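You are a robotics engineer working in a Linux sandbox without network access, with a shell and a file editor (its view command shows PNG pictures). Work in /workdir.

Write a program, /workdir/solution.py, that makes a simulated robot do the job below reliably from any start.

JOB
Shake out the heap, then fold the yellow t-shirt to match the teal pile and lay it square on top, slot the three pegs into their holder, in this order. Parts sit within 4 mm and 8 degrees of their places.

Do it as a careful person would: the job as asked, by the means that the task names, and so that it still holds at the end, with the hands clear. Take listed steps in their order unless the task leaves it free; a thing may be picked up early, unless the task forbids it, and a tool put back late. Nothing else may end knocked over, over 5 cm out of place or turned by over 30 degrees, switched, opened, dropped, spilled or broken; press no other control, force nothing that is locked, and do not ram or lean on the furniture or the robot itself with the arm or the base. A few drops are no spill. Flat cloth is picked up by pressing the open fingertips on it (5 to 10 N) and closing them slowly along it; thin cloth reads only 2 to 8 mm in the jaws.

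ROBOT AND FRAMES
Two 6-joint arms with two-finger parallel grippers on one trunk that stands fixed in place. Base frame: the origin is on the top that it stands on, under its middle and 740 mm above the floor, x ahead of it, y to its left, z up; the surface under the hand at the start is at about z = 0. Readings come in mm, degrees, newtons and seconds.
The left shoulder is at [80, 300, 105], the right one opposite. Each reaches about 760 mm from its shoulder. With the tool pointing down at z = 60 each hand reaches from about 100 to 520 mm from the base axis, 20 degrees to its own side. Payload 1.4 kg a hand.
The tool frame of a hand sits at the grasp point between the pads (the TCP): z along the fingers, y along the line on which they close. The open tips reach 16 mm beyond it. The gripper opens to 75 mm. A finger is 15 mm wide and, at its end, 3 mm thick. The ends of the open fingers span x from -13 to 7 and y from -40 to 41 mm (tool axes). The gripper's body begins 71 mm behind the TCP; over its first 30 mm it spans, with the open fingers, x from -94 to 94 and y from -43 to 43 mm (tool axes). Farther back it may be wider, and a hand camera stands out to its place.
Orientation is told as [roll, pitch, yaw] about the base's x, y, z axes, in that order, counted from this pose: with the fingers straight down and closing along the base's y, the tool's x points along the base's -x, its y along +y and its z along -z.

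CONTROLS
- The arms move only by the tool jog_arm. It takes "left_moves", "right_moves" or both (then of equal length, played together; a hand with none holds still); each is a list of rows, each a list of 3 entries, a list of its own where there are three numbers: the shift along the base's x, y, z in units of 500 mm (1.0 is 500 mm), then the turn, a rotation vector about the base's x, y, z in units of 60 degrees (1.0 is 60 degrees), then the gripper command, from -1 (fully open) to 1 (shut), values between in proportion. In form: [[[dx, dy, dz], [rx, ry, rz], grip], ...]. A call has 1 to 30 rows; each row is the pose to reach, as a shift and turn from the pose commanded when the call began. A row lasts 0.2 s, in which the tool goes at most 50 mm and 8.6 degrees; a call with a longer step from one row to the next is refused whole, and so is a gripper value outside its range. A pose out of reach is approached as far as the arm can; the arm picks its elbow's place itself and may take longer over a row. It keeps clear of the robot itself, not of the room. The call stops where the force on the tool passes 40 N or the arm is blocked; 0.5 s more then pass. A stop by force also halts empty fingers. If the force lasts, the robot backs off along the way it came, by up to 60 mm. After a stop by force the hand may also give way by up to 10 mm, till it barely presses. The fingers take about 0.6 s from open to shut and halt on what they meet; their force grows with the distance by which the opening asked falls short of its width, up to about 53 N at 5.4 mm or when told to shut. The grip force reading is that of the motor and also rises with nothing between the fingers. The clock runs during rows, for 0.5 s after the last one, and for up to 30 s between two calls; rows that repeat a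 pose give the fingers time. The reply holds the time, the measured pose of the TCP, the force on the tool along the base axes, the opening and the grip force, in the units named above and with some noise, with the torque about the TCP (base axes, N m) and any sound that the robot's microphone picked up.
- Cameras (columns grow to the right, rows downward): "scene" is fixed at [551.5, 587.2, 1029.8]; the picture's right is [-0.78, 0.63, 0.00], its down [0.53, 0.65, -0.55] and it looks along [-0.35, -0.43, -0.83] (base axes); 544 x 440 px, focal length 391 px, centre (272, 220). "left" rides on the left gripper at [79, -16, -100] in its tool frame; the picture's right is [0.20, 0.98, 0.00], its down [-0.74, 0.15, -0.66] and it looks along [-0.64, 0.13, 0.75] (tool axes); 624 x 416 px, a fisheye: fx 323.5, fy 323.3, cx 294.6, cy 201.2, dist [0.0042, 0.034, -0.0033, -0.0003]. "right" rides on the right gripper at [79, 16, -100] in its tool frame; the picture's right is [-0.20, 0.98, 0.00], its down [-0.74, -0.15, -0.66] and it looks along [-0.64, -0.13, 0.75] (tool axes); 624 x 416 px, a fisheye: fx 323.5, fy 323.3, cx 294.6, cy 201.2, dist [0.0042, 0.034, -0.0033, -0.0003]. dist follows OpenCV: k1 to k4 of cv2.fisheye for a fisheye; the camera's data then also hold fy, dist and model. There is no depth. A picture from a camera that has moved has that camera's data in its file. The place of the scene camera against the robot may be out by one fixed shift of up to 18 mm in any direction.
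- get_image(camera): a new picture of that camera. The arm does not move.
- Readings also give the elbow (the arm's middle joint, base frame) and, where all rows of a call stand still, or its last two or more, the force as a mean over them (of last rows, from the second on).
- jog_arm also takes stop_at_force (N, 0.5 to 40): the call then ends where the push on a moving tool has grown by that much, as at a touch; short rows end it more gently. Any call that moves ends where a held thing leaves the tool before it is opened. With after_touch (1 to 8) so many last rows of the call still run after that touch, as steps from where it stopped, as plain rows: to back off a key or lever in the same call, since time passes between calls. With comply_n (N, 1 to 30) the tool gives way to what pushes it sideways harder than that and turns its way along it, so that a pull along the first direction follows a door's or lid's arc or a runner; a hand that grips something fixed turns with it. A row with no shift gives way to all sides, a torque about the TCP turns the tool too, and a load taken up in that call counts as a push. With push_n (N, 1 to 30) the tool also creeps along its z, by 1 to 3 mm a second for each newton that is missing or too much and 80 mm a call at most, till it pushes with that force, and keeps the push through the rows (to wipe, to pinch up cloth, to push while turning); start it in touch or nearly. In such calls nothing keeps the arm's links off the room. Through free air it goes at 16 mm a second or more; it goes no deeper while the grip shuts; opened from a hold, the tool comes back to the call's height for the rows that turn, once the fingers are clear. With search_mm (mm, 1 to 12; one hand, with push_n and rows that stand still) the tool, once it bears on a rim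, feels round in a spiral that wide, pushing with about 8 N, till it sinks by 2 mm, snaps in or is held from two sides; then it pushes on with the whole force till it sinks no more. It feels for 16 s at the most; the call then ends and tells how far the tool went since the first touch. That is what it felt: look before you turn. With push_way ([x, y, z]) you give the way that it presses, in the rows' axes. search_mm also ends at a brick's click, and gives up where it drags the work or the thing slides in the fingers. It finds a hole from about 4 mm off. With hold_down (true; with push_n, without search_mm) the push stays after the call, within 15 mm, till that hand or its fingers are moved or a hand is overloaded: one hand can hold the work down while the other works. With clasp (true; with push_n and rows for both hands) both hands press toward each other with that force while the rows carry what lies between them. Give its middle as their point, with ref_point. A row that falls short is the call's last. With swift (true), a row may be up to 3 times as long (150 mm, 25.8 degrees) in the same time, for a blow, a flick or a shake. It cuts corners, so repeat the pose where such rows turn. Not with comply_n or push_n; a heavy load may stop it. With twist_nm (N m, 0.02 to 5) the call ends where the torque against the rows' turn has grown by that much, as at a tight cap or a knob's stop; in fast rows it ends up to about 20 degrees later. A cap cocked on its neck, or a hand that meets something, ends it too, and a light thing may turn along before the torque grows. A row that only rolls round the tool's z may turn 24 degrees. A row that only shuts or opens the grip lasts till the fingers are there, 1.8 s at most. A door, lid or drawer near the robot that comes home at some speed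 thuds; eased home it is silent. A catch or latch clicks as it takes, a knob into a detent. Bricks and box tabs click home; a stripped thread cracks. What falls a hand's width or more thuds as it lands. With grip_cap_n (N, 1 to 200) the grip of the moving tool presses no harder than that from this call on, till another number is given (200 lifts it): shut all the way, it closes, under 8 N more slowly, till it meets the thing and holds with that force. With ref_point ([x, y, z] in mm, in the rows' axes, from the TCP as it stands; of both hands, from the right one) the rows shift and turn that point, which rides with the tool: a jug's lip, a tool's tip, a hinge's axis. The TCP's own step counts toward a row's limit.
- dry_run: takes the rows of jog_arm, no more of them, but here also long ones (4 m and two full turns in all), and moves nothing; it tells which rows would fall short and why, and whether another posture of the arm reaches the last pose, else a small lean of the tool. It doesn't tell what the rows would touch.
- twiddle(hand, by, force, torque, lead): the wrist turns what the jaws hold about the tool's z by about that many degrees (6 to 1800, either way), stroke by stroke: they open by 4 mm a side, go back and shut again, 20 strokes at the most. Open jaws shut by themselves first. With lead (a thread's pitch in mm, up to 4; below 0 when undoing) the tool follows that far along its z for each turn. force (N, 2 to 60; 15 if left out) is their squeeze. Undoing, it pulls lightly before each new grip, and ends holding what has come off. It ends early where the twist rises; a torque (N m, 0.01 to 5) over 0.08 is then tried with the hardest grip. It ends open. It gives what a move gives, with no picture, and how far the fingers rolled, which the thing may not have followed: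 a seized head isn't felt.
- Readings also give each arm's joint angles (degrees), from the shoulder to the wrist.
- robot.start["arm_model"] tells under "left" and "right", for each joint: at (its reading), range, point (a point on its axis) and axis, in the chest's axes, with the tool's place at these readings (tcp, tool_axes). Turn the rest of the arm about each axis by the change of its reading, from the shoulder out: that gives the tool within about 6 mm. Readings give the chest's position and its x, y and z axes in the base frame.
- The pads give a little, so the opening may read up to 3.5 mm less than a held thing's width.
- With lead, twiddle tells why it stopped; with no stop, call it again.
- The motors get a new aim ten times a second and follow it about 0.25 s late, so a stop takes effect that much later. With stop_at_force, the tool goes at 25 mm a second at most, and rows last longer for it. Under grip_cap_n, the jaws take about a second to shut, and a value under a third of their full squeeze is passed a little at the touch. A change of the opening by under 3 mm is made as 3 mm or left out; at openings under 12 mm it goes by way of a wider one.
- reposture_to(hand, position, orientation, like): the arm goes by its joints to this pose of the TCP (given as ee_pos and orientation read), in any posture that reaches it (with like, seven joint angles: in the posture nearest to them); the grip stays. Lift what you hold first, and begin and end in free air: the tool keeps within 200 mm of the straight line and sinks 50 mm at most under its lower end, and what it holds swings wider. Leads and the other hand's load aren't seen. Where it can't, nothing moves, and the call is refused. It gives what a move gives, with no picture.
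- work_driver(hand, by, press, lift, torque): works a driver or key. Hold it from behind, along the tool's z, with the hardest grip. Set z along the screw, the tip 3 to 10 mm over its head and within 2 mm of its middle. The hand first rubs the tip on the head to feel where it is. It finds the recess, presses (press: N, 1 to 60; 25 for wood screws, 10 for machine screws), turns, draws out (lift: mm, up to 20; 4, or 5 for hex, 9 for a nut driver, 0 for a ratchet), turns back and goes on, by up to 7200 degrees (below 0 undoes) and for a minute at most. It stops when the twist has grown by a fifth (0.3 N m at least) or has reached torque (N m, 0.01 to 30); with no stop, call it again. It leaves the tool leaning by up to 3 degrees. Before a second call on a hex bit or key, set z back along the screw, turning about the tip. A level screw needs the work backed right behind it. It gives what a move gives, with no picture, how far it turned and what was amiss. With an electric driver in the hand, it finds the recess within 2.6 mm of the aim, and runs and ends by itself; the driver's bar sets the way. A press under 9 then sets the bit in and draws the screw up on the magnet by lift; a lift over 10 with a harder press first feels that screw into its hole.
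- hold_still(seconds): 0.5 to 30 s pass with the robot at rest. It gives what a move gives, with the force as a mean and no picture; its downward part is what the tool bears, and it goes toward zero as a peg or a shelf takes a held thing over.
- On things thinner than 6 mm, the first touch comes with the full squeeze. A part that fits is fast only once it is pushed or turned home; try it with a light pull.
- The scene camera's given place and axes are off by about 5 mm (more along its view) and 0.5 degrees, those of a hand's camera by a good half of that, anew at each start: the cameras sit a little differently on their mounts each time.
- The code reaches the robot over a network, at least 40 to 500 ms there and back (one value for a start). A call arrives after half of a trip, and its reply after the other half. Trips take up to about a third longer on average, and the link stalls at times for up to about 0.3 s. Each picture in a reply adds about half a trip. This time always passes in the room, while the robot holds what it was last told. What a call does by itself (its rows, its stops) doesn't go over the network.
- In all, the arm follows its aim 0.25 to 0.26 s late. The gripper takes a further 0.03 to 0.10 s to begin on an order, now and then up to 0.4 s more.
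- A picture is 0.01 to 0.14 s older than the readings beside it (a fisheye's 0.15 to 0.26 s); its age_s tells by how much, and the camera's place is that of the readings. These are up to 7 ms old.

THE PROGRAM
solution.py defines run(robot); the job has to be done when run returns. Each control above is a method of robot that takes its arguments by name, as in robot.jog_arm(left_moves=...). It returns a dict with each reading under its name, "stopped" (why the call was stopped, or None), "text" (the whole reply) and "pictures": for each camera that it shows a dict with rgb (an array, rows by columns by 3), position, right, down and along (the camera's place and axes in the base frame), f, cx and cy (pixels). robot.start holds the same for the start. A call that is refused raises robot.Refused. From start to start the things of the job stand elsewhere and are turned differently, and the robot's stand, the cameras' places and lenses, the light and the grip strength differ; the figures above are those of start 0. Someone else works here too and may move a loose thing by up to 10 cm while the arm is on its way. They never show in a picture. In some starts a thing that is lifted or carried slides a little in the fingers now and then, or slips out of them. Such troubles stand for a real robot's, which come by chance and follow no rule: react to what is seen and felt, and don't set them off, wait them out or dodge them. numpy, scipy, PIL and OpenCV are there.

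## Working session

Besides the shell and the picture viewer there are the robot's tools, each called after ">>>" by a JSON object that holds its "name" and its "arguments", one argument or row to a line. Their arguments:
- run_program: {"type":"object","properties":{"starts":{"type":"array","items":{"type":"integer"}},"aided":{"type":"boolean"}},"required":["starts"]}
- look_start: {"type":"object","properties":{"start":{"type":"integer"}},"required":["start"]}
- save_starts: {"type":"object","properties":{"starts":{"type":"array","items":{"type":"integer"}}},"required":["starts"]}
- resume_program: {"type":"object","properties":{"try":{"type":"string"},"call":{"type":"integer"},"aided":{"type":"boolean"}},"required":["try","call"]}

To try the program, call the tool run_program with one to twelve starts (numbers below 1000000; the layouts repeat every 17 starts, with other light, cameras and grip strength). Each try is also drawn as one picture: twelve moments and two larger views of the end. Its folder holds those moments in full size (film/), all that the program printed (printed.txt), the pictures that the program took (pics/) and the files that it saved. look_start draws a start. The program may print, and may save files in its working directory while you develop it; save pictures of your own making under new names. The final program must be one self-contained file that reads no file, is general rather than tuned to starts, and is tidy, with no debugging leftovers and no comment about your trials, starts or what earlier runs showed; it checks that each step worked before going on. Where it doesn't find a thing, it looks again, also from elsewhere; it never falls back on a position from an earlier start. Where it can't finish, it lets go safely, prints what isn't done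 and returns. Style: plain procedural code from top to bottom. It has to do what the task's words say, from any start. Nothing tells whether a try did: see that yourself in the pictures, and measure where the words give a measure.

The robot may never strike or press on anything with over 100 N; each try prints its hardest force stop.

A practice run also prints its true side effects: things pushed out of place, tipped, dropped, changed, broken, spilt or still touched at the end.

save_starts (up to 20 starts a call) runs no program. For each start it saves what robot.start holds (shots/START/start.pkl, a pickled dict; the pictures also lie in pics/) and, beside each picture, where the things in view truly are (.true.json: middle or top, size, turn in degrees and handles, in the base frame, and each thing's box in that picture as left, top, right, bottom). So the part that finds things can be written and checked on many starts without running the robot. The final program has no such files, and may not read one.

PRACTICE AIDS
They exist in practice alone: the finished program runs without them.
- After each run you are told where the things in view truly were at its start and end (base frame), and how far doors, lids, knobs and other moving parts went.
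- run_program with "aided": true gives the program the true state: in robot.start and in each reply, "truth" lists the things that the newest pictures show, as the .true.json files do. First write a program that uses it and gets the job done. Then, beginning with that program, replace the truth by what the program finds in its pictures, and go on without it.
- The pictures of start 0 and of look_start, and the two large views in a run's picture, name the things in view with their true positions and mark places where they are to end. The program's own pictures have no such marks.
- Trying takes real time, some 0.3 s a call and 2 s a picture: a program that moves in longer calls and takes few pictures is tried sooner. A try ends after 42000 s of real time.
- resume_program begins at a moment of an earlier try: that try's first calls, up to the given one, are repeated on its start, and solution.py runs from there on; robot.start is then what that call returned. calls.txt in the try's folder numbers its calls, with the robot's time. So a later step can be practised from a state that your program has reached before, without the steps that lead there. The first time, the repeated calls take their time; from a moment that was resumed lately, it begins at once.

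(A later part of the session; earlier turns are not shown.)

```bash
cd /workdir; cat src/a_arm.py
```

```text
import re
from itertools import product

import cv2
import numpy as np
from scipy.ndimage import map_coordinates
from scipy.optimize import least_squares
from scipy.spatial.transform import Rotation as Rot

HANDS = ("left", "right")
SIDE = {"left": 1, "right": -1}
OTHER = {"left": "right", "right": "left"}
BASE = {"left": np.array([60.0, 300.0]), "right": np.array([60.0, -300.0])}
TOOL_DOWN = np.diag([-1.0, 1.0, -1.0])
TIP = np.array([-3.0, 0.0, 16.0])  # middle of the fingertips, in the tool frame
WRIST_TO_TIP = TIP + [43.5, 0, 166.5]
UP = np.array([0.0, 0.0, 1.0])
AHEAD = np.array([1.0, 0.0])
JOINT_RANGE = np.array([[-140, -84, 28, -83, -83, -113], [140, 114, 168, 83, 83, 113]])
# Balls that stand for the left arm (the right one mirrors y): link, centre in the link's frame, radius.
BALLS = np.array([
    [0, 0, 0, 137, 64], [0, 0, -10, 262, 58], [1, 0, -5, 70, 39], [1, 0, -5, 125, 25], [1, 0, -7, 180, 24],
    [1, -5, -19, 265, 22], [2, 0, -25, 49, 20], [2, -78, 0, 79, 30], [2, -35, 0, 79, 25], [3, 7, -13, 36, 20],
    [4, 8, 0, -83, 30], [4, -82, -38, -92, 14], [4, -88, 35, -92, 12], [4, 81, -23, -135, 14],
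    [4, 70, 26, -98, 10], [4, -45, 0, -100, 25], [4, 3, 0, -10, 14]])
RADII = BALLS[:, 4]
ALONG_EDGE = (1, 0.12, 0.12)  # cloth bends freely about the fingertips' edge, the tool's x
SAME_SLOPE = ((0.15, 1, 0.15), (0.15, 1, 0.15), (0.15, 13, 0.15))  # the jaws close as steeply as asked
SAME_FACING = ((0.2, 0.1, 0.1), (0.5, 8, 0.5), (0.2, 0.1, 0.1))  # what hangs from the jaws keeps facing the robot
# Usual errors and their spread: of the six joints and the hand's droop (degrees), then of a camera's mount
# (shifts in mm, turns in degrees).
ARM_ERRORS = np.array([[0, 0.2, 0.3, 0.9, 0, 0, 1.3, 0, 0, 0, 0, 0, 0],
                       [1.3, 0.5, 0.6, 1.8, 1.7, 2, 0.3, 1.5, 1.5, 1.5, 0.3, 0.3, 0.3]])
SCENE_ERRORS = np.array([[0, 0, 0, 0, 0, 0], [10, 10, 10, 0.4, 0.4, 0.5]])
ERRORS = {"left": ARM_ERRORS, "right": ARM_ERRORS, "scene": SCENE_ERRORS}
PATIENCE = 800  # seconds after which the shirt is not shaken any more

state = {}  # the robot, its newest readings and their errors, the openings asked of the jaws and what they pinch


class Setback(Exception):
    """A step did not work out."""


TROUBLE = (Setback, ValueError, IndexError)  # the last two arise where a picture shows too little of a thing


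# ---------------------------------------------------------------- geometry

def unit(v):
    v = np.asarray(v, float)
    return v / (np.linalg.norm(v) + 1e-12)


def at(p, z):
    return np.array([p[0], p[1], z], float)


def left_of(d):
    return np.array([-d[1], d[0]])


def angle(d):
    return np.degrees(np.arctan2(d[1], d[0]))


def heading(degrees):
    return np.array([np.cos(np.radians(degrees)), np.sin(np.radians(degrees))])


def turn(axis, degrees):
    """Rotations about one axis."""
    return Rot.from_rotvec(np.multiply.outer(np.radians(degrees), unit(axis))).as_matrix()


def tilt(lean):
    """Turn that leans the fingertips along `lean`, by its length in degrees."""
    return turn([lean[1], -lean[0], 0], np.hypot(*lean))


def tool(yaw, lean=(0, 0)):
    return tilt(lean) @ turn(UP, yaw) @ TOOL_DOWN


def axes_from(x, z):
    """Tool axes with this x, and z as near to the given one as that allows."""
    x = unit(x)
    z = unit(z - x * (x @ z))
    return np.column_stack([x, np.cross(z, x), z])


def turn_by(degrees):
    """The rotation with this rotation vector."""
    return cv2.Rodrigues(np.radians(degrees))[0]


def turn_between(Ra, Rb):
    return np.degrees(Rot.from_matrix(Rb @ Ra.T).as_rotvec())


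def between(a, b, t):
    """The pose a share t of the way from a to b. A pose is (place of the fingertips, tool axes as columns)."""
    return a[0] + (b[0] - a[0]) * t, turn_by(turn_between(a[1], b[1]) * t) @ a[1]


# ---------------------------------------------------------------- arm model

def joints(hand, p, R):
    """Joint angles for a pose or a stack of poses. Beyond reach the elbow bends backward."""
    wrist = p - R @ WRIST_TO_TIP - at(BASE[hand], 105)
    swing = np.arctan2(wrist[..., 1], wrist[..., 0])
    cos, sin = np.cos(swing)[..., None], np.sin(swing)[..., None]
    out, left, up = cos * R[..., 0, :] + sin * R[..., 1, :], cos * R[..., 1, :] - sin * R[..., 0, :], R[..., 2, :]
    pitch = np.arctan2(out[..., 2], up[..., 2]) % (2 * np.pi)
    r = np.hypot(wrist[..., 0], wrist[..., 1]) - 20 - 73.9 * np.sin(pitch)
    h = wrist[..., 2] - 73.9 * np.cos(pitch)
    c = (r * r + h * h - 264 ** 2 - 252.2 ** 2) / (2 * 264 * 252.2)
    bend = np.arccos(np.clip(c, -1, 1)) - np.maximum(0, c - 1)
    shoulder = np.arctan2(r, h) - np.arctan2(252.2 * np.sin(bend), 264 + 252.2 * np.cos(bend))
    elbow = bend + np.radians(13.77)
    x = out * np.cos(pitch)[..., None] - up * np.sin(pitch)[..., None]
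    return np.degrees(np.stack([swing, shoulder, elbow, pitch - shoulder - elbow,
                                np.arcsin(np.clip(left[..., 2], -1, 1)), np.arctan2(-x[..., 1], x[..., 0])], -1))


def frames(hand, q):
    """Origins and axes of the links for a stack of joint angles; the last one is the tool's pose."""
    x, y, z = np.eye(3)
    swing = turn(z, q[:, 0])
    upper, fore, wrist = [swing @ turn(y, a) for a in (q[:, 1], q[:, 1:3].sum(1) - 13.77, q[:, 1:4].sum(1))]
    neck = wrist @ turn(x, -q[:, 4])
    axes = [upper, fore, wrist, neck, neck @ turn(z, q[:, 5])]
    steps = [at(BASE[hand], 105) + 20 * swing @ x, 264 * upper @ z, 252.2 * fore @ z, 73.9 * wrist @ z,
             axes[4] @ WRIST_TO_TIP]
    return np.cumsum(steps, 0), np.array(axes)


def twists(hand, p, R, point):
    """How a point on the hand shifts and turns for one degree of each joint, and of the hand's droop."""
    origins, axes = [part[:, 0] for part in frames(hand, joints(hand, p, R)[None])]
    lines = np.array([UP, *[axes[0][:, 1]] * 3, -axes[2][:, 0], R[:, 2], np.cross(UP, R[:, 2])])
    pivots = np.array([at(BASE[hand], 0), *origins[[0, 1, 2, 3, 3, 2]]])
    return np.hstack([np.radians(np.cross(lines, point - pivots)), lines])


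def trued(hand, p, R, sign=1):
    """The true pose for a read one, or with a sign of -1 the other way round."""
    twist = sign * state["errors"][hand][:7] @ twists(hand, p, R, p)
    return p + twist[:3], turn_by(twist[3:]) @ R


def balls(hand, q):
    """Centres of the arm's balls, for each row of joint angles."""
    origins, axes = frames(hand, np.atleast_2d(q))
    link = BALLS[:, 0]
    return np.swapaxes(origins[link], 0, 1) + np.einsum("bnij,bj->nbi", axes[link], BALLS[:, 1:4] * [1, SIDE[hand], 1])


def gap(a, b):
    """Least distance between two arms, given by their balls."""
    return (np.linalg.norm(a[:, :, None] - b[:, None], axis=-1) - RADII[:, None] - RADII).min((1, 2))


def strain(hand, q, other, floor):
    """By how much postures break the joints' ranges or come too near the arm's own axis, the table,
    the trunk or the other arm."""
    own = balls(hand, q)
    shoulder, elbow, pitch = np.radians([q[:, 1], q[:, 1:3].sum(1) - 13.77, q[:, 1:4].sum(1)])
    excess = [
        (12 - 264 * np.sin(shoulder) - 252.2 * np.sin(elbow) - 73.9 * np.sin(pitch)) / 4,
        np.maximum(JOINT_RANGE[0] - q, q - JOINT_RANGE[1]).max(1),
        np.minimum(q[:, 2] - 123, q[:, 2] + 0.35 * q[:, 3] - 146),
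        (50 - q[:, 2]) / 12,
        (floor + 6 + RADII - own[..., 2])[:, :-1].max(1),
        (58 + RADII - np.linalg.norm(own[..., :2], axis=-1)).max(1),
        (106 + RADII - np.linalg.norm(own - at(BASE[OTHER[hand]], 72), axis=-1)).max(1),
        np.zeros(len(q)) if other is None else (40 - gap(own, other)) / 2]
    return (np.maximum(0, excess) ** 2).sum(0)


def plan(wishes, care=1, floor=0, before=None):
    """Tool axes, as near to each hand's wish as the arms can take them.

    A wish is (places, axes). `care` weighs the errors of the axes' components (base axes by tool axes);
    `before` holds the poses just before, from which the arms are to get there by a short way and clear of each other.
    """
    dice = np.random.default_rng(0)
    best = {h: (before or wishes)[h][1] for h in wishes}
    arms = {h: None if h in wishes else balls(h, joints(h, *pose(h))) for h in HANDS}
    total, halfway = {}, dict(arms)
    for spread in (30, 22, 15, 10, 6, 3, 1.5):
        for h, (places, wish) in wishes.items():
            turns = Rot.from_rotvec(dice.normal(0, spread, (120 if before else 500, 3)), degrees=True).as_matrix()
            R = np.concatenate([[best[h], wish], turns @ best[h]])
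            cost = ((R - wish) ** 2 * care).sum((1, 2))
            for p in np.atleast_2d(places):
                q = joints(h, p, R)
                cost += strain(h, q, arms[OTHER[h]], floor) / 30 + (np.maximum(0, abs(q[:, 4]) - 55) / 50) ** 2
            if before:
                change = q - joints(h, *before[h])
                passing = balls(h, q - change / 2)
                cost += ((change / 55) ** 4).sum(1)
                if halfway[OTHER[h]] is not None:
                    cost += np.maximum(0, 36 - gap(passing, halfway[OTHER[h]])) ** 2 / 120
                halfway[h] = passing[cost.argmin()][None]
            best[h], arms[h], total[h] = R[cost.argmin()], balls(h, q[cost.argmin()]), cost.min()
    return best, sum(total.values())


def planned(stations, care, floor=0):
    """Stations (dicts of the hands' wished poses), cut short and given axes that the arms can take."""
    done = [{h: pose(h) for h in stations[0]}]
    for a, b in zip(done[:1] + list(stations), stations):
        steps = 1 + int(max(max(np.linalg.norm(b[h][0] - a[h][0]) / 70,
                                np.linalg.norm(turn_between(a[h][1], b[h][1])) / 25) for h in b))
        for t in np.linspace(0, 1, steps + 1)[1:]:
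            wishes = {h: between(a[h], b[h], t) for h in b}
            axes, cost = plan(wishes, care, floor, done[-1])
            done.append({h: (wishes[h][0], axes[h]) for h in b})
            trace(done[-1], wishes, cost)  #dbg
    return done[1:]


# ---------------------------------------------------------------- moving

def time_left():
    return PATIENCE - state["readings"]["time_s"]


def reading(hand, name):
    return state["readings"][hand + "_" + name]


def read_pose(hand):
    R = Rot.from_euler("xyz", reading(hand, "orientation"), degrees=True).as_matrix() @ TOOL_DOWN
    return np.array(reading(hand, "ee_pos"), float) + R @ TIP, R


def pose(hand):
    return trued(hand, *read_pose(hand))


def rows_between(a, b, step, degrees):
    """How many rows of at most this step and turn lie between two stations (dicts of the hands' poses)."""
    return max(max(np.linalg.norm(b[h][0] - b[h][1] @ TIP - a[h][0] + a[h][1] @ TIP) / step,
                   np.linalg.norm(turn_between(a[h][1], b[h][1])) / degrees) for h in a)


def play(rows, **options):
    """Play each hand's rows of (place, axes, opening); tells why they were stopped, if they were.

    A row that an arm cannot take ends a call. The next call then leads on to the row behind it.
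    """
    origin, pace = {h: pose(h) for h in rows}, 3 if options.get("swift") else 1
    while all(rows.values()):
        lead = int(rows_between(origin, {h: own[0] for h, own in rows.items()}, 47 * pace, 8 * pace))
        call = {h: [*[(*between(origin[h], own[0], (k + 1) / (lead + 1)), own[0][2]) for k in range(lead)], *own][:30]
                for h, own in rows.items()}
        moves = {}
        for hand, own in call.items():
            p0, R0 = trued(hand, *origin[hand], -1)
            moves[hand + "_moves"] = []
            for place, axes, opening in own:
                p, R = trued(hand, place, axes, -1)
                moves[hand + "_moves"].append([((p - R @ TIP - p0 + R0 @ TIP) / 500).tolist(),
                                               (turn_between(R0, R) / 60).tolist(),
                                               float(np.clip(1 - opening / 37.5, -1, 1))])
                state["opening"][hand] = opening
        try:
            reply = state["readings"] = state["robot"].jog_arm(**moves, **options)
        except state["robot"].Refused as refusal:
            state["readings"] = state["robot"].hold_still(seconds=0.5)
            log('REFUSED', refusal)  #dbg
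            return str(refusal)
        note(call)  #dbg
        if reply["stopped"]:
            state["opening"].update({h: 10 for h in rows if h + " hand): the held thing left" in reply["stopped"]})
            return reply["stopped"]
        short = re.search(r"out of reach.*?row (\d+)", reply["text"])
        origin = {h: pose(h) if short else call[h][-1][:2] for h in rows}
        rows = {h: own[max(1, (int(short[1]) if short else 30) - lead):] for h, own in rows.items()}
    return None


def go(*stations, step=44, opening=None, wait=0, rest=0, **options):
    """Straight moves through stations (dicts of the hands' poses), in rows of at most `step` mm,
    with `wait` rows at the first station and `rest` rows at the last."""
    path = [{h: pose(h) for h in stations[0]}, *stations]
    degrees = 20 if options.get("swift") else 7.5
    total = np.cumsum([0] + [1e-6 + rows_between(a, b, step, degrees) for a, b in zip(path, path[1:])])
    marks = np.interp(np.linspace(0, total[-1], int(total[-1]) + 2)[1:], total, np.arange(len(path)))
    rows = {h: [] for h in path[0]}
    for mark in sorted([*marks, *[1] * wait, *[marks[-1]] * rest]):
        i = min(int(mark), len(path) - 2)
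        for h, own in rows.items():
            own.append((*between(path[i][h], path[i + 1][h], mark - i),
                        state["opening"][h] if opening is None else opening))
    return play(rows, **options)


def shifted(hands, shift):
    """The hands' poses, moved by one shift."""
    return {h: (pose(h)[0] + shift, pose(h)[1]) for h in hands}


def fly(goals, above=120, opening=None, most_strain=np.inf):
    """Quick moves of empty hands by their joints at a safe height, one after the other where they would meet."""
    ends = [{h: pose(h) for h in goals}, goals]
    if max(np.linalg.norm((goals[h][0] - pose(h)[0])[:2]) + np.linalg.norm(turn_between(goals[h][1], pose(h)[1]))
           for h in goals) < 50:
        return go(goals, opening=opening, rest=1)
    raised = []
    for end in ends:
        wishes = {h: (at(p, max(p[2], above)), R) for h, (p, R) in end.items()}
        axes = plan(wishes, floor=above - 40)[0]
        raised.append({h: (wishes[h][0], axes[h]) for h in goals})
    first, last = [{h: joints(h, *end.get(h, pose(h))) for h in HANDS} for end in raised]
    t = np.linspace(0, 1, 25)
    routes = []
    for share, lead in ((1, "left"), (0.7, "left"), (0.7, "right"), (0.5, "left"), (0.5, "right")):
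        q = {h: first[h] + np.outer(np.clip((t if h == lead else t - 1 + share) / share, 0, 1), last[h] - first[h])
             for h in HANDS}
        routes.append((sum(strain(h, q[h], balls(OTHER[h], q[OTHER[h]]), 0).max() for h in goals) - 40 * share, q))
    log('  fly', [round(r[0]) for r in routes])  #dbg
    cost, route = min(routes, key=lambda r: r[0])
    if cost > most_strain:
        raise Setback("the arms are in each other's way")
    tools = {h: [part[-1] for part in frames(h, q)] for h, q in route.items()}
    middle = [{h: (at(tools[h][0][i], max(tools[h][0][i][2], above)), tools[h][1][i]) for h in goals}
              for i in range(len(t))]
    return go(*middle, goals, step=100, opening=opening, rest=1, swift=True)


def park(centre=(340, 0), radius=260, hands=HANDS):
    """Put the arms where they hide least of a patch of the table from the scene camera."""
    eye = np.array(state["robot"].start["pictures"]["scene"]["position"], float)
    spots = np.array([at(centre + r * radius * heading(a), 0) for r in (0.5, 1) for a in range(0, 360, 15)])
    sight = (eye - spots) / np.linalg.norm(eye - spots, axis=1)[:, None]
    goals = {}
    for hand in hands:
        options = []
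        for swing, r in product((70, 100, 130), (250, 380)):
            out = heading(SIDE[hand] * swing)
            goal = at(BASE[hand] + r * out, 150), tool(angle(out), out * 12)
            miss = np.linalg.norm(np.cross(balls(hand, joints(hand, *goal))[0, :, None] - spots, sight), axis=-1)
            options.append(((miss < np.maximum(RADII, 45)[:, None] + 25).any(0).sum() + swing / 100 + r / 1000, goal))
        goals[hand] = min(options, key=lambda o: o[0])[1]
    fly(goals, above=140)
```

```bash
cd /workdir; cat src/b_see.py
```

```text
# ---------------------------------------------------------------- seeing

def look(camera):
    """A new picture, with the camera's pose corrected for the errors known so far."""
    reply = state["robot"].get_image(camera=camera)
    picture = reply["pictures"][camera]
    eye, effects = np.array(picture["position"], float), np.eye(6)
    if camera in HANDS:
        p, R = read_pose(camera)
        effects = np.vstack([twists(camera, p, R, eye), np.kron(np.eye(2), R.T)])
    twist = state["errors"][camera] @ effects
    axes = {name: turn_by(twist[3:]) @ picture[name] for name in ("right", "down", "along")}
    picture = dict(picture, position=eye + twist[:3], effects=effects, **axes)
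    keep(camera, reply, picture)  #dbg
    return picture


def project(picture, points):
    axes = np.array([picture["right"], picture["down"], picture["along"]], float)
    q = (points - picture["position"]) @ axes.T
    if "dist" in picture:
        r = np.hypot(q[..., 0], q[..., 1]) + 1e-9
        theta = np.arctan2(r, q[..., 2])
        scale = theta * np.polyval(list(picture["dist"])[::-1] + [1], theta ** 2) / r
    else:
        scale = 1 / np.maximum(q[..., 2], 1)
    return (picture["cx"] + picture["f"] * q[..., 0] * scale,
            picture["cy"] + picture.get("fy", picture["f"]) * q[..., 1] * scale)


def grid(centre, half, step, along=AHEAD):
    """Places on the table, row by row along `along`; `half` is the half length and half width."""
    s, t = np.meshgrid(*[np.arange(-v, v + step / 2, step) for v in np.broadcast_to(half, 2)], indexing="ij")
    return np.asarray(centre[:2], float) + s[..., None] * along + t[..., None] * left_of(along)


def sample(picture, points):
    """The picture's colours at a grid of points; black where it does not show them."""
    u, v = project(picture, points)
    smooth = cv2.GaussianBlur(np.asarray(picture["rgb"], np.float32), (0, 0), 0.6)
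    return cv2.remap(smooth, u.astype(np.float32), v.astype(np.float32), cv2.INTER_LINEAR)


def top_view(picture, places, z):
    return sample(picture, np.dstack([places, np.full(places.shape[:2], float(z))]))


def disc(pixels):
    return cv2.getStructuringElement(cv2.MORPH_ELLIPSE, (int(pixels) | 1, int(pixels) | 1))


def morph(mask, operation, pixels):
    return cv2.morphologyEx(mask.astype(np.uint8), operation, disc(pixels)) > 0


def yellowness(view):
    r, g, b = view[..., 0], view[..., 1], view[..., 2]
    return np.where(r > g - 12, (g - b - 0.7 * (r - g)) / (g + 60), 0)


def yellow(view, step, least=0.11):
    """Yellow cloth, with the narrow highlights on it that the camera shows as white."""
    cloth = yellowness(view) > np.where(view[..., 2] < view[..., 1] / 2, 0.11, least)
    white = (view[..., :2].min(-1) > 246) & ~cloth
    narrow = white & ~morph(morph(white, cv2.MORPH_OPEN, 24 / step), cv2.MORPH_DILATE, 16 / step)
    return cloth | (narrow & morph(cloth, cv2.MORPH_DILATE, 20 / step))


def deep_yellow(view, step):
    """The same, without the pale wood of the board under the pile."""
    return yellow(view, step, 0.165)


def teal(view, step):
    r, g, b = view[..., 0], view[..., 1], view[..., 2]
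    return (g - r > 0.13 * (g + 40)) & (b - r > 0.72 * (g - r))


def pieces(mask, places, weight=1.0):
    """The places of each connected part of a mask, holes included; the weightiest comes first."""
    step = np.linalg.norm(places[0, 1] - places[0, 0])
    mask, weight, found = morph(mask, cv2.MORPH_OPEN, 4 / step), np.broadcast_to(weight, mask.shape), []
    for outline in cv2.findContours(mask.astype(np.uint8), cv2.RETR_EXTERNAL, cv2.CHAIN_APPROX_NONE)[0]:
        if cv2.contourArea(outline) * step ** 2 > 120:
            found.append(cv2.drawContours(np.zeros(mask.shape, np.uint8), [outline], -1, 1, -1) > 0)
    return [places[inside] for inside in sorted(found, key=lambda inside: -weight[inside].sum())]


def patches(picture, colour, centre, half, step, heights):
    """Points of the table under each thing of a colour that fills these heights; the largest comes first."""
    places = grid(centre, half, step)
    views = [top_view(picture, places, z) for z in heights]
    weight = np.clip(yellowness(views[0]) - 0.15, 0.001, 0.1) if colour is yellow else 1.0
    return pieces(np.all([colour(view, step) for view in views], 0), places, weight)


def in_view(picture, hand, places, z):
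    """Which places a hand's picture shows, clear of its own fingers."""
    p, R = pose(hand)
    free = np.zeros(np.shape(picture["rgb"]), np.float32)
    free[2:-90, 2:-2] = 1
    for side in (1, -1):
        corners = [(x, side * (reading(hand, "grip_width") / 2 + y), depth) for depth, width, thickness in
                   ((2, 10, 5), (-35, 15, 12), (-75, 22, 28)) for x in (-width, width) for y in (-4, thickness)]
        pixels = np.column_stack(project(picture, p + np.array(corners) @ R.T)).astype(np.int32)
        cv2.fillConvexPoly(free, cv2.convexHull(pixels), (0, 0, 0))
    return top_view(dict(picture, rgb=free), places, z)[..., 0] > 0.99


def raster(points, centre, half, step, along=AHEAD):
    """Which cells of a grid hold points."""
    mask = np.zeros(grid(centre, half, step).shape[:2], bool)
    cells = np.int32(np.floor(((points - centre[:2]) @ np.column_stack([along, left_of(along)]) + half) / step + 0.51))
    cells = cells[((cells >= 0) & (cells < mask.shape)).all(1)]
    mask[cells[:, 0], cells[:, 1]] = True
    return mask


def offset(picture, hand, colour, heights, outline, p, guess):
    """By how much a hand's picture shows a known outline shifted around p, and how well the two agree then."""
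    step, half, reach = 2.5, 100, 45
    places = grid(p + guess, half, step)
    seen = np.all([colour(top_view(picture, places, z), step) for z in heights], 0)
    weight = np.exp(-((places - p - guess) ** 2).sum(-1) / 2 / 55 ** 2)
    weight *= np.all([in_view(picture, hand, places, z) for z in heights], 0)
    known = raster(outline, p, half + reach, step)
    agreed = cv2.matchTemplate(np.float32(2 * known - 1), np.float32((2 * seen - 1) * weight), cv2.TM_CCORR)
    agreed /= weight.sum() + 1
    shifts = -grid((0, 0), reach, step)
    best = np.unravel_index((agreed - (shifts ** 2).sum(-1) / 150 ** 2).argmax(), agreed.shape)
    return guess + shifts[best], agreed[best] * ((seen * weight).sum() > 0.015 * weight.sum())


def footprint(*search):
    return (patches(*search) + [np.zeros((0, 2))])[0]


def nearby(points, p, radius):
    return points[np.linalg.norm(points - p[:2], axis=1) < radius]


def tip_of(points, out):
    reach = points @ out
    return points[reach > reach.max() - 3].mean(0)


def corner_of(points, side, end):
    """Where a thing's side and end meet; `side` and `end` point outward, at right angles."""
    p = tip_of(points, unit(side + end))
    for _ in range(2):
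        back, inward = (p - points) @ end, (p - points) @ side
        along_side = points[(back > 12) & (back < 36)]
        along_end = points[(inward > 6) & (inward < 32)]
        if min(len(along_side), len(along_end)) < 10:
            break
        p = side * np.percentile(along_side @ side, 99) + end * np.percentile(along_end @ end, 99)
    return p


def farthest_pair(points):
    hull = cv2.convexHull(points.astype(np.float32))[:, 0].astype(float)
    apart = np.linalg.norm(hull[:, None] - hull, axis=-1)
    return hull[list(np.unravel_index(apart.argmax(), apart.shape))]


def box_of(points, toward=AHEAD):
    """Middle, axis (the one nearest to `toward`), length and width of the tightest box."""
    centre, _, degrees = cv2.minAreaRect(points.astype(np.float32))
    axis = max((heading(degrees + k) for k in (0, 90, 180, 270)), key=lambda d: d @ toward)
    return np.array(centre), axis, np.ptp(points @ axis), np.ptp(points @ left_of(axis))


def see_shirt(thick=6):
    """The shirt's footprint in the scene camera, with the arms out of the way."""
    park()
    points = footprint(look("scene"), yellow, (350, 60), (300, 560), 2, (thick / 2,))
    if len(points) < 2000:
        raise Setback("the yellow shirt is not in sight")
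    return points


def camera_mount(hand):
    """Where the hand's camera sits, and its axes (right, down, along) as rows, in the tool frame."""
    picture, (p, R) = state["readings"]["pictures"][hand], read_pose(hand)
    return R.T @ (picture["position"] - p), np.array([picture[name] for name in ("right", "down", "along")]) @ R


def look_down(hand, target, height, roll=0, beside=False):
    """A picture from as nearly straight above `target` as the hand's camera gets, with the wrist rolled
    by about so many degrees. The target shows between the open fingers, or beside the nearly shut ones."""
    mount, axes = state["mount"][hand]
    sight, out = unit(([0.7, -0.18, 1] if beside else [0, -0.15, 1]) @ axes), unit(target[:2] - BASE[hand])
    other = balls(OTHER[hand], joints(OTHER[hand], *pose(OTHER[hand])))
    options = []
    for back, aside in product(range(-80, 400, 40), (0, -60, 60)):
        eye = target + at(left_of(out) * aside - out * back, height)
        R = turn(target - eye, np.arange(0, 360, 10)) @ Rot.align_vectors([unit(target - eye)], [sight])[0].as_matrix()
        p = eye - R @ mount
        q = joints(hand, p, R)
        cost = np.hypot(back, aside) + 0.3 * abs(q[:, 5] - roll) + 10 * strain(hand, q, other, 60)
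        options.append((cost.min(), p[cost.argmin()], R[cost.argmin()]))
    _, p, R = min(options, key=lambda o: o[0])
    fly({hand: (p, R)}, above=min(170, p[2]), opening=13 if beside else 75)
    go(shifted([hand], 0))
    return look(hand)


def sharpened(points):
    """The shirt's footprint from the scene camera, corrected wherever the right hand's camera sees it from above."""
    centre, z = box_of(points)[0], 8
    picture, places, rough = look_down("right", at(centre, z), 330), grid(centre, 280, 2), raster(points, centre, 280, 2)
    close = yellow(top_view(picture, places, z), 2) & morph(rough, cv2.MORPH_DILATE, 41)
    found = pieces(np.where(in_view(picture, "right", places, z), close, rough), places)
    if not found or len(found[0]) < 0.6 * len(points):
        raise Setback("the cloth is not where it was seen")
    return found[0]


def see_folded(colour, centre, z):
    """The footprint of a folded shirt as the right hand sees it from high above, and that picture."""
    picture = look_down("right", at(centre, z), 400, beside=True)
    points = footprint(picture, colour, centre, 200, 2, (z,))
    if len(points) < 5000:
        raise Setback("the cloth is not where it was seen")
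    return points, picture


def outline_of(points, centre, axis):
    """How far a folded shirt's edges lie from a centre, ahead along the axis, left, behind and right;
    and by how much anything sticks out beyond each."""
    edges, tips = [], []
    for out in (axis, left_of(axis), -axis, -left_of(axis)):
        s, bands = (points - centre) @ out, np.round((points - centre) @ left_of(out) / 8)
        profile = [s[bands == band].max() for band in np.unique(bands)]
        edges.append(np.percentile(profile, 65))
        tips.append(max(profile))
    return np.array(edges), np.subtract(tips, edges)


def neckline(picture, hand, centre, half, opening, z):
    """How clearly a hand's picture shows the front collar's arc, open toward `opening`, and where."""
    places = grid(centre, np.add(half, 70), 1, opening)
    view = top_view(picture, places, z)
    cloth = morph(yellow(view, 1) & in_view(picture, hand, places, z), cv2.MORPH_ERODE, 9)
    shade = np.log(view[..., 1] + view[..., 2] + 20)
    s, t = np.mgrid[-12:13, -12:13]
    scores = []
    for depth in (42, 54, 66):
        lines = []
        for u in np.linspace(-0.9, 0.9, 11):
            normal = unit([1, -2 * u * depth / 55])
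            across, along = (s * normal[0] + t * normal[1]) / 1.3, (s * normal[1] - t * normal[0]) / 4.5
            kernel = (across ** 2 - 1) * np.exp(-(across ** 2 + along ** 2) / 2)
            dark = cv2.dilate(cv2.filter2D(shade, -1, kernel - kernel.mean()) * cloth, disc(7))
            lines.append(np.roll(dark, (-round(depth * u * u), -round(55 * u)), (0, 1))[70:-70, 70:-70])
        scores.append(np.percentile(lines, 25, axis=0))
    score = np.max(scores, 0)
    return score.max(), places[70:-70, 70:-70][np.unravel_index(score.argmax(), score.shape)]


# ---------------------------------------------------------------- calibrating

EDGE_HEIGHT = 4  # of the outline of a flat shirt
# Views of the flat shirt: aim (from the hem, and toward the hand's side), the camera's height, the wrist's roll.
VIEWS = ((30, 110, 190, -70), (30, -110, 210, 70), (380, 110, 190, 70), (380, -110, 190, -70),
         (200, 0, 330, 0), (60, 0, 230, 0))


def on_table(eye, sights):
    return eye + sights * (EDGE_HEIGHT - eye[2]) / sights[:, 2:]


def shirt_edge(picture, hand, centre):
    """Lines of sight to the shirt's outline in a hand's picture."""
    places = grid(centre, 330, 1.5)
    cloth = raster(footprint(picture, yellow, centre, 330, 1.5, (EDGE_HEIGHT,)), centre, 330, 1.5)
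    edge = morph(cloth, cv2.MORPH_GRADIENT, 3) & morph(in_view(picture, hand, places, EDGE_HEIGHT), cv2.MORPH_ERODE, 9)
    sights = np.column_stack([places[edge], np.full(edge.sum(), EDGE_HEIGHT)])[::9] - picture["position"]
    return sights[-sights[:, 2] > 0.5 * np.linalg.norm(sights, axis=1)]


def fit_errors(outline, eye, views):
    """Further errors of the arms and cameras with which the hands' views of the shirt's edge fall on its outline
    as the scene camera shows it from `eye`, and the median distance that is left."""
    centre = outline.mean(0)
    inside = np.uint8(raster(outline, centre, 400, 2))
    distance = cv2.distanceTransform(1 - inside, cv2.DIST_L2, 0) - cv2.distanceTransform(inside, cv2.DIST_L2, 0)
    distance = 2 * cv2.GaussianBlur(np.float64(distance - 0.5 * np.sign(distance)), (0, 0), 1.5)

    def errors_of(x):
        return {name: part * ERRORS[name][1] for name, part in zip(ERRORS, np.split(x[1:], [13, 26]))}

    def distances(x):
        errors, places = errors_of(x), []
        for hand, picture, sights in views:
            twist = errors[hand] @ picture["effects"]
            places.append(on_table(picture["position"] + twist[:3], sights @ turn_by(twist[3:]).T))
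        seen = on_table(eye, (np.vstack(places) - eye - errors["scene"][:3]) @ turn_by(errors["scene"][3:]))
        return map_coordinates(distance, (seen[:, :2] - centre + 400).T / 2, order=1, mode="nearest") - 3 * x[0]

    x = np.zeros(33)
    for limit in (40, 12, 5):
        x = least_squares(lambda x: np.append(limit * np.tanh(distances(x) / limit) / 7, x), x, max_nfev=15).x
    log('  calibrated', 'grow', (3 * x[0]).round(1), 'left', np.percentile(abs(distances(x)), [50, 80, 95]).round(1), len(distances(x)))  #dbg
    return errors_of(x), np.median(abs(distances(x)))


def calibrate(hem, along):
    """Find the errors of the arms and cameras from views of the flat shirt's corners in many postures."""
    park()
    scene, views = look("scene"), []
    outline = footprint(scene, yellow, hem + along * 200, 400, 2, (EDGE_HEIGHT,))
    for hand in HANDS:
        for s, t, height, roll in VIEWS:
            target = hem + along * s + left_of(along) * t * SIDE[hand]
            picture = look_down(hand, at(target, 0), height, roll * SIDE[hand])
            views.append((hand, picture, shirt_edge(picture, hand, hem + along * 200)))
        park()
    errors, left = fit_errors(outline, scene["position"], views)
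    if left > 4:
        raise Setback("the cameras do not agree on where the shirt lies")
    state.update(errors={name: state["errors"][name] + errors[name] for name in errors}, calibrated=True)
    log('  errors', {k: v.round(1).tolist() for k, v in state['errors'].items()})  #dbg
```

```bash
cd /workdir; cat src/c_cloth.py; cat /tmp/t3.py; ls /tmp/*.py | head -80
```

```text
# ---------------------------------------------------------------- holding cloth

HOVER = 55  # how far the hand stands back to look at what it is to pinch


def held(hand):
    return state["opening"][hand] == 0 and reading(hand, "grip_width") > 0.3


def spot(outline, p, inward, depth, camera=None, floor=0):
    """A place to pinch, `depth` mm in from the point p on the edge of the cloth that covers `outline`
    (None for a place amid the cloth).

    `camera` is the side on which the hand's camera is to be, if it matters; `floor` is the height of what
    the cloth lies on.
    """
    return {"outline": outline, "seen": p, "inward": unit(inward), "depth": depth, "camera": camera, "floor": floor}


def edge_spot(outline, corner, side, end, back, depth, slant=0, camera=None):
    """On the edge that faces `side`, `back` mm from its corner with the edge that faces `end`;
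    the pinch goes in by `slant` degrees askew, toward the diagonal."""
    return spot(outline, corner - end * back, -heading(slant) @ [side, end], depth, camera)


def pinch_axes(spots, slope, before=None):
    """Tool axes for closing across each edge, with the inner fingertip raised by `slope` degrees."""
    options = []
    for turns in product((0, 180), repeat=len(spots)):
        wishes = {}
        for (h, s), extra in zip(spots.items(), turns):
            R = tool(angle(s["inward"]) + 90 + extra, s["inward"] * slope)
            if s["camera"] is None or R[:2, 0] @ s["camera"] > 0:
                wishes[h] = np.array([at(s["p"] - R[:2, 2] * HOVER / 2, HOVER), at(s["p"] - s["inward"] * 4, 8),
                                      at(s["p"] + s["inward"] * s["depth"], 3)]) + UP * s["floor"], R
        if len(wishes) == len(spots):
            options.append(plan(wishes, SAME_SLOPE, before=before))
    axes, cost = min(options, key=lambda o: o[1])
    trace({h: (at(s['p'], 3), axes[h]) for h, s in spots.items()}, None, cost)  #dbg
    poses = over(spots, axes, 2)
    log('  room', round(cost, 1), gap(*[balls(h, joints(h, *poses.get(h, pose(h)))) for h in HANDS]).round())  #dbg
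    if gap(*[balls(h, joints(h, *poses.get(h, pose(h)))) for h in HANDS]) < 5:
        raise Setback("the arms are in each other's way")
    return axes


def jaws(s, R):
    """The line from the outer to the inner fingertip for a pinch at this spot."""
    across = R[:, 1] * np.sign(R[:2, 1] @ s["inward"])
    return across * min(75, (s["depth"] + 14) / np.hypot(*across[:2]))


def sag(R):
    """How much lower than their middle the fingertips' corners are as the tool pitches."""
    return 10 * abs(R[2, 0])


def over(spots, axes, height, back=0):
    """Poses with the lower fingertip this high over each spot."""
    poses = {}
    for h, s in spots.items():
        R, line = axes[h], jaws(s, axes[h])
        middle = s["p"] + s["inward"] * s["depth"] - line[:2] / 2 - R[:2, 2] * back
        poses[h] = at(middle, s["floor"] + height + abs(line[2]) / 2 + sag(R)), R
    return poses


def correct(hand, s, thick):
    """Find a spot in its hand's picture: first the outline around it, then the very edge."""
    picture, heights = look(hand), (s["floor"] + thick / 2,)
    shift, agreed = offset(picture, hand, yellow, heights, s["outline"], s["seen"], s["p"] - s["seen"])
    log('  refine', hand, s['seen'].round(), 'guess', (s['p'] - s['seen']).round(), 'shift', shift.round(), 'agreed', round(float(agreed), 2))  #dbg
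    if agreed < 0.65:
        raise Setback("the cloth is not where it was seen")
    places = grid(s["seen"] + shift, (12, 6), 1, s["inward"])
    rows = yellow(top_view(picture, places, heights[0]), 1).mean(1) > 0.4
    if rows.any() and in_view(picture, hand, places[:rows.argmax() + 1], heights[0]).mean() > 0.7:
        s["seen"] = s["seen"] + s["inward"] * (rows.argmax() - 12)
        log('    snap', rows.argmax() - 12)  #dbg
    s["p"], s["camera"] = s["seen"] + shift, pose(hand)[1][:2, 0]


def aim(spots, thick, slope, above):
    """Bring the open hands over the spots and correct these by the hands' cameras; gives the tool axes."""
    axes = pinch_axes(spots, slope)
    for _ in range(3):
        state["opening"].update({h: np.linalg.norm(jaws(s, axes[h])) for h, s in spots.items()})
        fly(over(spots, axes, HOVER, HOVER / 2), above, most_strain=45)
        before = {h: s["p"] for h, s in spots.items()}
        for h, s in spots.items():
            if s["outline"] is not None:
                correct(h, s, thick)
        moved = max(np.linalg.norm(s["p"] - before[h]) for h, s in spots.items())
        if moved > 5:
            axes = pinch_axes(spots, slope, {h: (at(s["p"], s["floor"]), axes[h]) for h, s in spots.items()})
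        if moved < 30:
            break
    return axes


def pinch(spots, thick, slope, above, wait):
    """Set one fingertip inside each edge and sweep the edge against it with the other."""
    axes = aim(spots, thick, slope, above)
    go(over(spots, axes, thick + 16), over(spots, axes, 2), step=24)
    rows = {}
    for h, s in spots.items():
        (p, R), line = pose(h), jaws(s, axes[h])
        closing = line * [1, 1, -np.sign(line[2])] / 2
        rows[h] = [(p + closing * (1 - share), R, state["opening"][h] * share)
                   for share in (*[1] * wait, 0.8, 0.6, 0.4, 0.2, 0, 0)]
    play(rows, push_n=7, push_way=[0, 0, -1])
    state["grip"].update({h: dict(s, pose=pose(h)) for h, s in spots.items()})


def take(spots, thick=6, slope=6, above=110, least=0.8):
    """Pinch the cloth at these spots, deeper where a hand gets less than `least` mm of it."""
    spots = {h: dict(s, p=s["seen"]) for h, s in spots.items()}
    for attempt in range(3):
        pinch(spots, thick, slope, above, 4 + 3 * attempt)
        spots = {h: dict(s, depth=s["depth"] + 7) for h, s in spots.items()
                 if not (least if attempt < 2 else 0.3) < reading(h, "grip_width") < 14}
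        if not spots:
            return
        log('MISS', list(spots))  #dbg
        let_go({h: -s["inward"] * 20 for h, s in spots.items()})
    raise Setback("the fingers do not get hold of the cloth")


def carry(stations, care=ALONG_EDGE, floor=0, **options):
    """Move with cloth in the hands and check that it is still there; after a stop, cut on to later stations."""
    route = planned(stations, care, floor)
    for attempt in range(4):
        stopped = go(*route, **options)
        if not all(held(h) for h in route[0]):
            raise Setback("the cloth slipped from the fingers")
        away = [max(np.linalg.norm(p - pose(h)[0]) for h, (p, _) in station.items()) for station in route]
        if not stopped or (attempt and away[-1] < 40):
            return
        route = route[min(np.argmin(away) + attempt, len(route) - 1):]
    raise Setback("the arm was stopped: " + stopped)


def let_go(sweeps, gap=16):
    """Open the hands and brush the pinched edges flat, each along its sweep."""
    raised = {h: (pose(h)[0] + UP * abs(pose(h)[1][2, 1]) * gap / 2, pose(h)[1]) for h in sweeps}
    route = planned([{h: (p + at(sweeps[h] * share, rise), R) for h, (p, R) in raised.items()}
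                     for share, rise in ((1, 4), (1.3, 60))], 1)
    state["opening"].update({h: reading(h, "grip_width") + gap for h in sweeps})
    go(raised, *route, step=28, wait=3)


def draw_out(hand):
    """Lift the cloth that one hand holds, shake it loose and draw it out across the free table."""
    def over_table(share, z):
        return {hand: (np.array([330, 75 + SIDE[hand] * 220 * share, z]), tool(0))}

    park(hands=[OTHER[hand]])
    go(*planned([{hand: (at(pose(hand)[0], 430), pose(hand)[1])}, over_table(0, 450)], 0.3))
    p, R = pose(hand)
    play({hand: [(p - UP * drop, R, 0) for drop in (0, 70, 0, 70, 0)]}, swift=True)
    go(*planned([over_table(*place) for place in ((-0.9, 430), (-0.5, 250), (0.4, 80), (1, 20))], 0.3))
    let_go({hand: np.array([0, SIDE[hand] * 20])}, 30)


def put_down():
    """Let go with both hands; cloth that is in the air is laid on the table first."""
    lifting = [h for h in HANDS if held(h) and pose(h)[0][2] > 45][-1:]
    others = [h for h in HANDS if h not in lifting and state["opening"][h] < 30]
    if others:
        let_go({h: np.zeros(2) for h in others}, 30)
    for hand in lifting:
        draw_out(hand)


def span():
    return np.linalg.norm(pose("left")[0] - pose("right")[0])


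def midpoint():
    return (pose("left")[0] + pose("right")[0])[:2] / 2


def facing():
    """The heading at right angles to the line between the hands."""
    return angle(-left_of(pose("left")[0] - pose("right")[0]))


def tension():
    across = unit(pose("left")[0] - pose("right")[0])
    return (np.array(reading("right", "wrist_force")) - reading("left", "wrist_force")) @ across / 2


def follow(hand, rotation, lean=(0, 0)):
    """Tool axes that keep the fingertips' edge along the pinched cloth, turned by `rotation` since the pinch,
    and lean as near to the given way as that allows."""
    grip = state["grip"][hand]
    edge = at(left_of(grip["inward"]), 0)
    return axes_from(rotation @ edge * np.sign(edge @ grip["pose"][1][:, 0]), tool(0, lean)[:, 2])


def leaning(hand):
    z = pose(hand)[1][:, 2]
    return unit(z[:2]) * np.degrees(np.arccos(-z[2]))


def pair(centre, z, yaw):
    """Both hands as far apart as they pinched, about a centre, and turned with the cloth to face `yaw`."""
    left, right = [state["grip"][h]["pose"][0] for h in HANDS]
    line, half = at(left_of(heading(yaw)), 0), np.linalg.norm(left - right) / 2 + 2
    swing = turn(UP, angle(line) - angle(left - right))
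    return {h: (at(centre, z) + SIDE[h] * half * line, follow(h, swing)) for h in HANDS}


def fold(goals, out, rise, lean, brush):
    """Turn the held cloth over, like a page, and let go of it at each hand's goal; `out` points from the fold
    toward the hands. These roll with the cloth and end with their tips leaning toward it by `lean` degrees."""
    hinge = at(left_of(out), 0)
    inward = {h: (turn(hinge, 180) @ at(state["grip"][h]["inward"], 0))[:2] for h in goals}
    stations = [{} for _ in range(10)]
    for h, goal in goals.items():
        start = pose(h)[0]
        height = rise * np.linalg.norm(goal - start) / 2 + 10
        log('  fold', h, 'start', start.round(), 'goal', goal.round())  #dbg
        for station, t in zip(stations, np.linspace(0.1, 1, 10)):
            station[h] = (start + (goal - start) * (1 - np.cos(np.pi * t)) / 2 + UP * height * np.sin(np.pi * t),
                          follow(h, turn(hinge, -180 * t), leaning(h) * (1 - t) + inward[h] * lean * t))
    carry(stations, step=34)
    let_go({h: -brush * inward[h] for h in goals})
import sys; sys.path.insert(0,'/tmp')
from show import *
from scipy.optimize import minimize
g=ns; X=[]; Y=[]; I=[]
def feats(s,side):
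    P=s['pts']; sc,far,near=g['side_edge'](P,side)
    f={'score':np.log(sc)}
    for r in (50,90,140): f['area%d'%r]=len(g['nearby'](P,far,r))*4/r**2
    c=P.mean(0); places=g['grid'](c,330,2); view=g['top_view'](s['p'],places,5); m=g['morph'](g['raster'](P,c,330,2),cv2.MORPH_ERODE,9)
    sh=np.log(view[...,0]+view[...,1]+20); d=np.abs(cv2.GaussianBlur(sh,(0,0),1)-cv2.GaussianBlur(sh,(0,0),2.5))
    y=(places[...,1]-c[1])*side
    f['crease']=np.log(d[m&(y>0)].mean()+1e-4)
    f['crease40']=np.log(d[m&(y>50)].mean()+1e-4)
    gx=np.abs(np.gradient(cv2.GaussianBlur(sh,(0,0),1.2),axis=1)); f['cross']=np.log(gx[m&(y>0)].mean())
    f['cross40']=np.log(gx[m&(y>50)].mean())
    f['tipcrease']=np.log(d[m&(np.linalg.norm(places-far,axis=-1)<140)].mean()+1e-4)
    f['ext']=((P[:,1]-c[1])*side).max()/100
    f['tipdist']=np.linalg.norm(far-c)/100
    H=P[(P[:,1]-c[1])*side>0].astype(np.float32); f['solid']=len(H)*4/cv2.contourArea(cv2.convexHull(H))*10
    f['len']=abs(np.linalg.norm(near-far)-290)/50
    return f
for s in S:
    oc=s['oc']
    if s['taut']>=365 and oc[:2,0].max()>470 and s['id']!='034_17#82':
        try: a,b=feats(s,1),feats(s,-1)
        except ValueError: continue
        X.append([a[k]-b[k] for k in a]); Y.append(1 if oc[oc[:2,0].argmax(),1]>s['pts'][:,1].mean() else -1); I.append(s)
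X=np.array(X); Y=np.array(Y); K=list(a); pickle.dump((X,Y,K,[(s['id'],s['taut']) for s in I]),open('/tmp/f.pkl','wb'))
T=np.array([s['taut'] for s in I])
for j,k in enumerate(K): print(k,'%.2f'%np.mean(X[:,j]*Y<0),'long %.2f'%np.mean((X[:,j]*Y<0)[T>445]),'short %.2f'%np.mean((X[:,j]*Y<0)[T<=445]))
from itertools import combinations
Z=X/np.sqrt((X**2).mean(0))*Y[:,None]; res=[]
for n in (2,3,4):
    for c in combinations(range(len(K)),n):
        A=Z[:,c]; w=minimize(lambda w:np.log1p(np.exp(-A@w)).sum()+.3*w@w,np.zeros(n)); res.append((round(w.fun,1),n,[K[j] for j in c],(w.x/np.sqrt((X[:,c]**2).mean(0))).round(2),np.mean(A@w.x>0).round(2)))
for n in (2,3,4):
    for r in sorted([r for r in res if r[1]==n],key=lambda r:r[0])[:4]: print(r)
/tmp/dbg.py
/tmp/dy.py
/tmp/dy2.py
/tmp/e.py
/tmp/e1.py
/tmp/e2.py
/tmp/e3.py
/tmp/e35.py
/tmp/e36.py
/tmp/f.py
/tmp/g.py
/tmp/g2.py
/tmp/g3.py
/tmp/gaps.py
/tmp/half_plan.py
/tmp/hs.py
/tmp/hs2.py
/tmp/j.py
/tmp/k1.py
/tmp/k2.py
/tmp/mkset.py
/tmp/neck.py
/tmp/new.py
/tmp/nk.py
/tmp/nk2.py
/tmp/s3.py
/tmp/show.py
/tmp/sol35.py
/tmp/stk_plan.py
/tmp/t.py
/tmp/t1.py
/tmp/t2.py
/tmp/t3.py
/tmp/t4.py
/tmp/v.py
/tmp/v1.py
/tmp/v2.py
```

```bash
cd /workdir; cat /tmp/show.py; echo ------; cat /tmp/t2.py; echo ------; cat /tmp/t4.py; echo -----; cat /tmp/mkset.py; cat dev/ed.py
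```

```text
import sys; sys.path.insert(0,'/workdir/dev')
from sh2 import *
exec(''.join(l for l in open('/workdir/src/d_shirt.py') if '#dbg' not in l),ns)
S=pickle.load(open('/tmp/set.pkl','rb'))
st=3.0; c=np.array([390,20.]); half=(230,320)
px=lambda P:tuple(int(v) for v in ((np.array(half)-(np.array(P[:2])-c))/st)[::-1])
def pic(s,text='',marks=()):
    im=tv(s['p'],c,half,st,5)
    for i,q in enumerate(s['oc']): cv2.circle(im,px(q),3,(0,0,255) if i<2 else (255,0,0),-1)
    for q in marks: cv2.circle(im,px(q),6,(0,160,0),2)
    return label(im,'%s %d %s'%(s['id'][1:],s['taut'],text))
def sheet(ims,f,n=8): cv2.imwrite(f,tile([ims[i:i+n] for i in range(0,len(ims),n)]))
if __name__=='__main__':
    ims=[]
    for s in S:
        if s['taut']<365:
            hem,along,fit=ns['find_hem'](s['pts'],-ns['AHEAD'])
            ims.append(pic(s,'%.2f %d'%(fit,ns['angle'](along))))
    sheet(ims,'/tmp/a.png'); print(len(ims))
------
import sys; sys.path.insert(0,'/tmp')
from show import *
ims=[]
for s in S:
    if s['taut']>=365 and (s['oc'][:2,0].max()>470):
        P=s['pts']
        try: E=[ns['side_edge'](P,k) for k in (1,-1)]
        except ValueError: continue
        e=min(E,key=lambda e:e[0]); d=[np.linalg.norm(s['oc'][:2]-q,axis=1).min() for q in e[1:]]
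        s['ok']=(d[0]<75,d[1]<75)
        ims.append((d[0]<75,pic(s,'%.0f %.0f'%(E[0][0],E[1][0]),e[1:])))
print(len(ims),sum(o for o,_ in ims))
sheet([i for o,i in ims if not o],'/tmp/a.png'); sheet([i for o,i in ims if o],'/tmp/b.png',9)
------
exec(open('/tmp/t3.py').read().split('for s in')[0])
ims=[]
for s in [15,6,2,8]:
    L=load('runs/021_start%d'%s); i=[k for k,e in enumerate(L) if e[0].startswith('fold_sides')][0]
    j=[k for k,e in enumerate(L[:i]) if e[1]=='scene'][-1]; state['errors']={n:u for n,(u,_) in ERRORS.items()}
    row=[]
    for t,c,r,p in L[j:j+2]:
        state['readings']=r; rb.p=p; pic=look(c); G=grid((370,0),(260,300),1.5); v=top_view(pic,G,4); m=yellow(v,1.5)
        im=np.clip(v,0,255).astype(np.uint8)[:,:,::-1].copy(); im[morph(m,cv2.MORPH_GRADIENT,3)&m]=(255,0,0); row.append(np.ascontiguousarray(im[::-1,::-1]))
        y=yellowness(v); print(s,c,'width',m[100].sum()*1.5,'profile',(y[100,m[100].argmax()-5:m[100].argmax()+9]*100).round().astype(int))
    ims.append(row)
cv2.imwrite('/tmp/a.jpg',tile([ims[0]+ims[1],ims[2]+ims[3]]))
-----
import sys,glob,os; sys.path.insert(0,'/workdir/dev')
from sh2 import *
S=[]
for d in sorted(glob.glob('runs/0[23][0-9]_*')):
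    if not os.path.exists(d+'/log.pkl') or int(d[5:8])<26: continue
    T=open(d+'/log.txt').read()
    if 'shake_and_lay' not in T: continue
    raw=pickle.load(open(d+'/log.pkl','rb'))
    for t,c,r,p in raw:
        if c!='scene' or 'shake_out.see_shirt' not in t or not r.get('truth'): continue
        k=T.find('TRUTH #%d '%r['n']); pre=T[:k]
        calls=re.findall(r'\n#\d+ (\S+)',pre); calls=[x for x in calls if 'see_shirt' not in x and 'park' not in x]
        if not calls or not re.search('shake_and_lay',calls[-1]): continue
        sp=re.findall(r'\nspan (\d+)',pre)
        way=(re.findall(r'SHAKEN (\w+)',pre) or ['?'])[-1]
        p=dict(p,rgb=cv2.imdecode(p['rgb'],1))
        y=[k for k in r['truth'] if 'yellow' in k['name']]
        if not y or not sp: continue
        pts=ns['footprint'](p,ns['yellow'],(350,60),(300,560),2,(3,))
        S.append(dict(id=d[5:8]+'_'+d.split('start')[1]+'#%d'%r['n'],p=p,pts=pts,oc=np.array(y[0]['own_corners'])[:,:2],neck=np.array(y[0]['neck'][:2]),open=y[0]['lies_open'],taut=int(sp[-1]),way=way,first=len(re.findall(r'shake_and_lay.let_go|shake_and_lay t',pre))))
pickle.dump(S,open('/tmp/set.pkl','wb')); print(len(S))
import re
A,B,C,D,P=['/workdir/src/%s.py'%n for n in ('a_arm','b_see','c_cloth','d_shirt','e_pegs')]
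def sub(f,a,b,cnt=1):
    s=open(f).read(); assert s.count(a)>=1,(f,a); open(f,'w').write(s.replace(a,b) if cnt==0 else s.replace(a,b,cnt))
def redef(f,name,new):
    s=open(f).read(); m=re.search(r'^def %s\(.*?(?=^\n\n\S|\Z)'%name,s,re.S|re.M); assert m,name
    open(f,'w').write(s[:m.start()]+new.lstrip('\n')+s[m.end()+(2 if not new else 0):])
```

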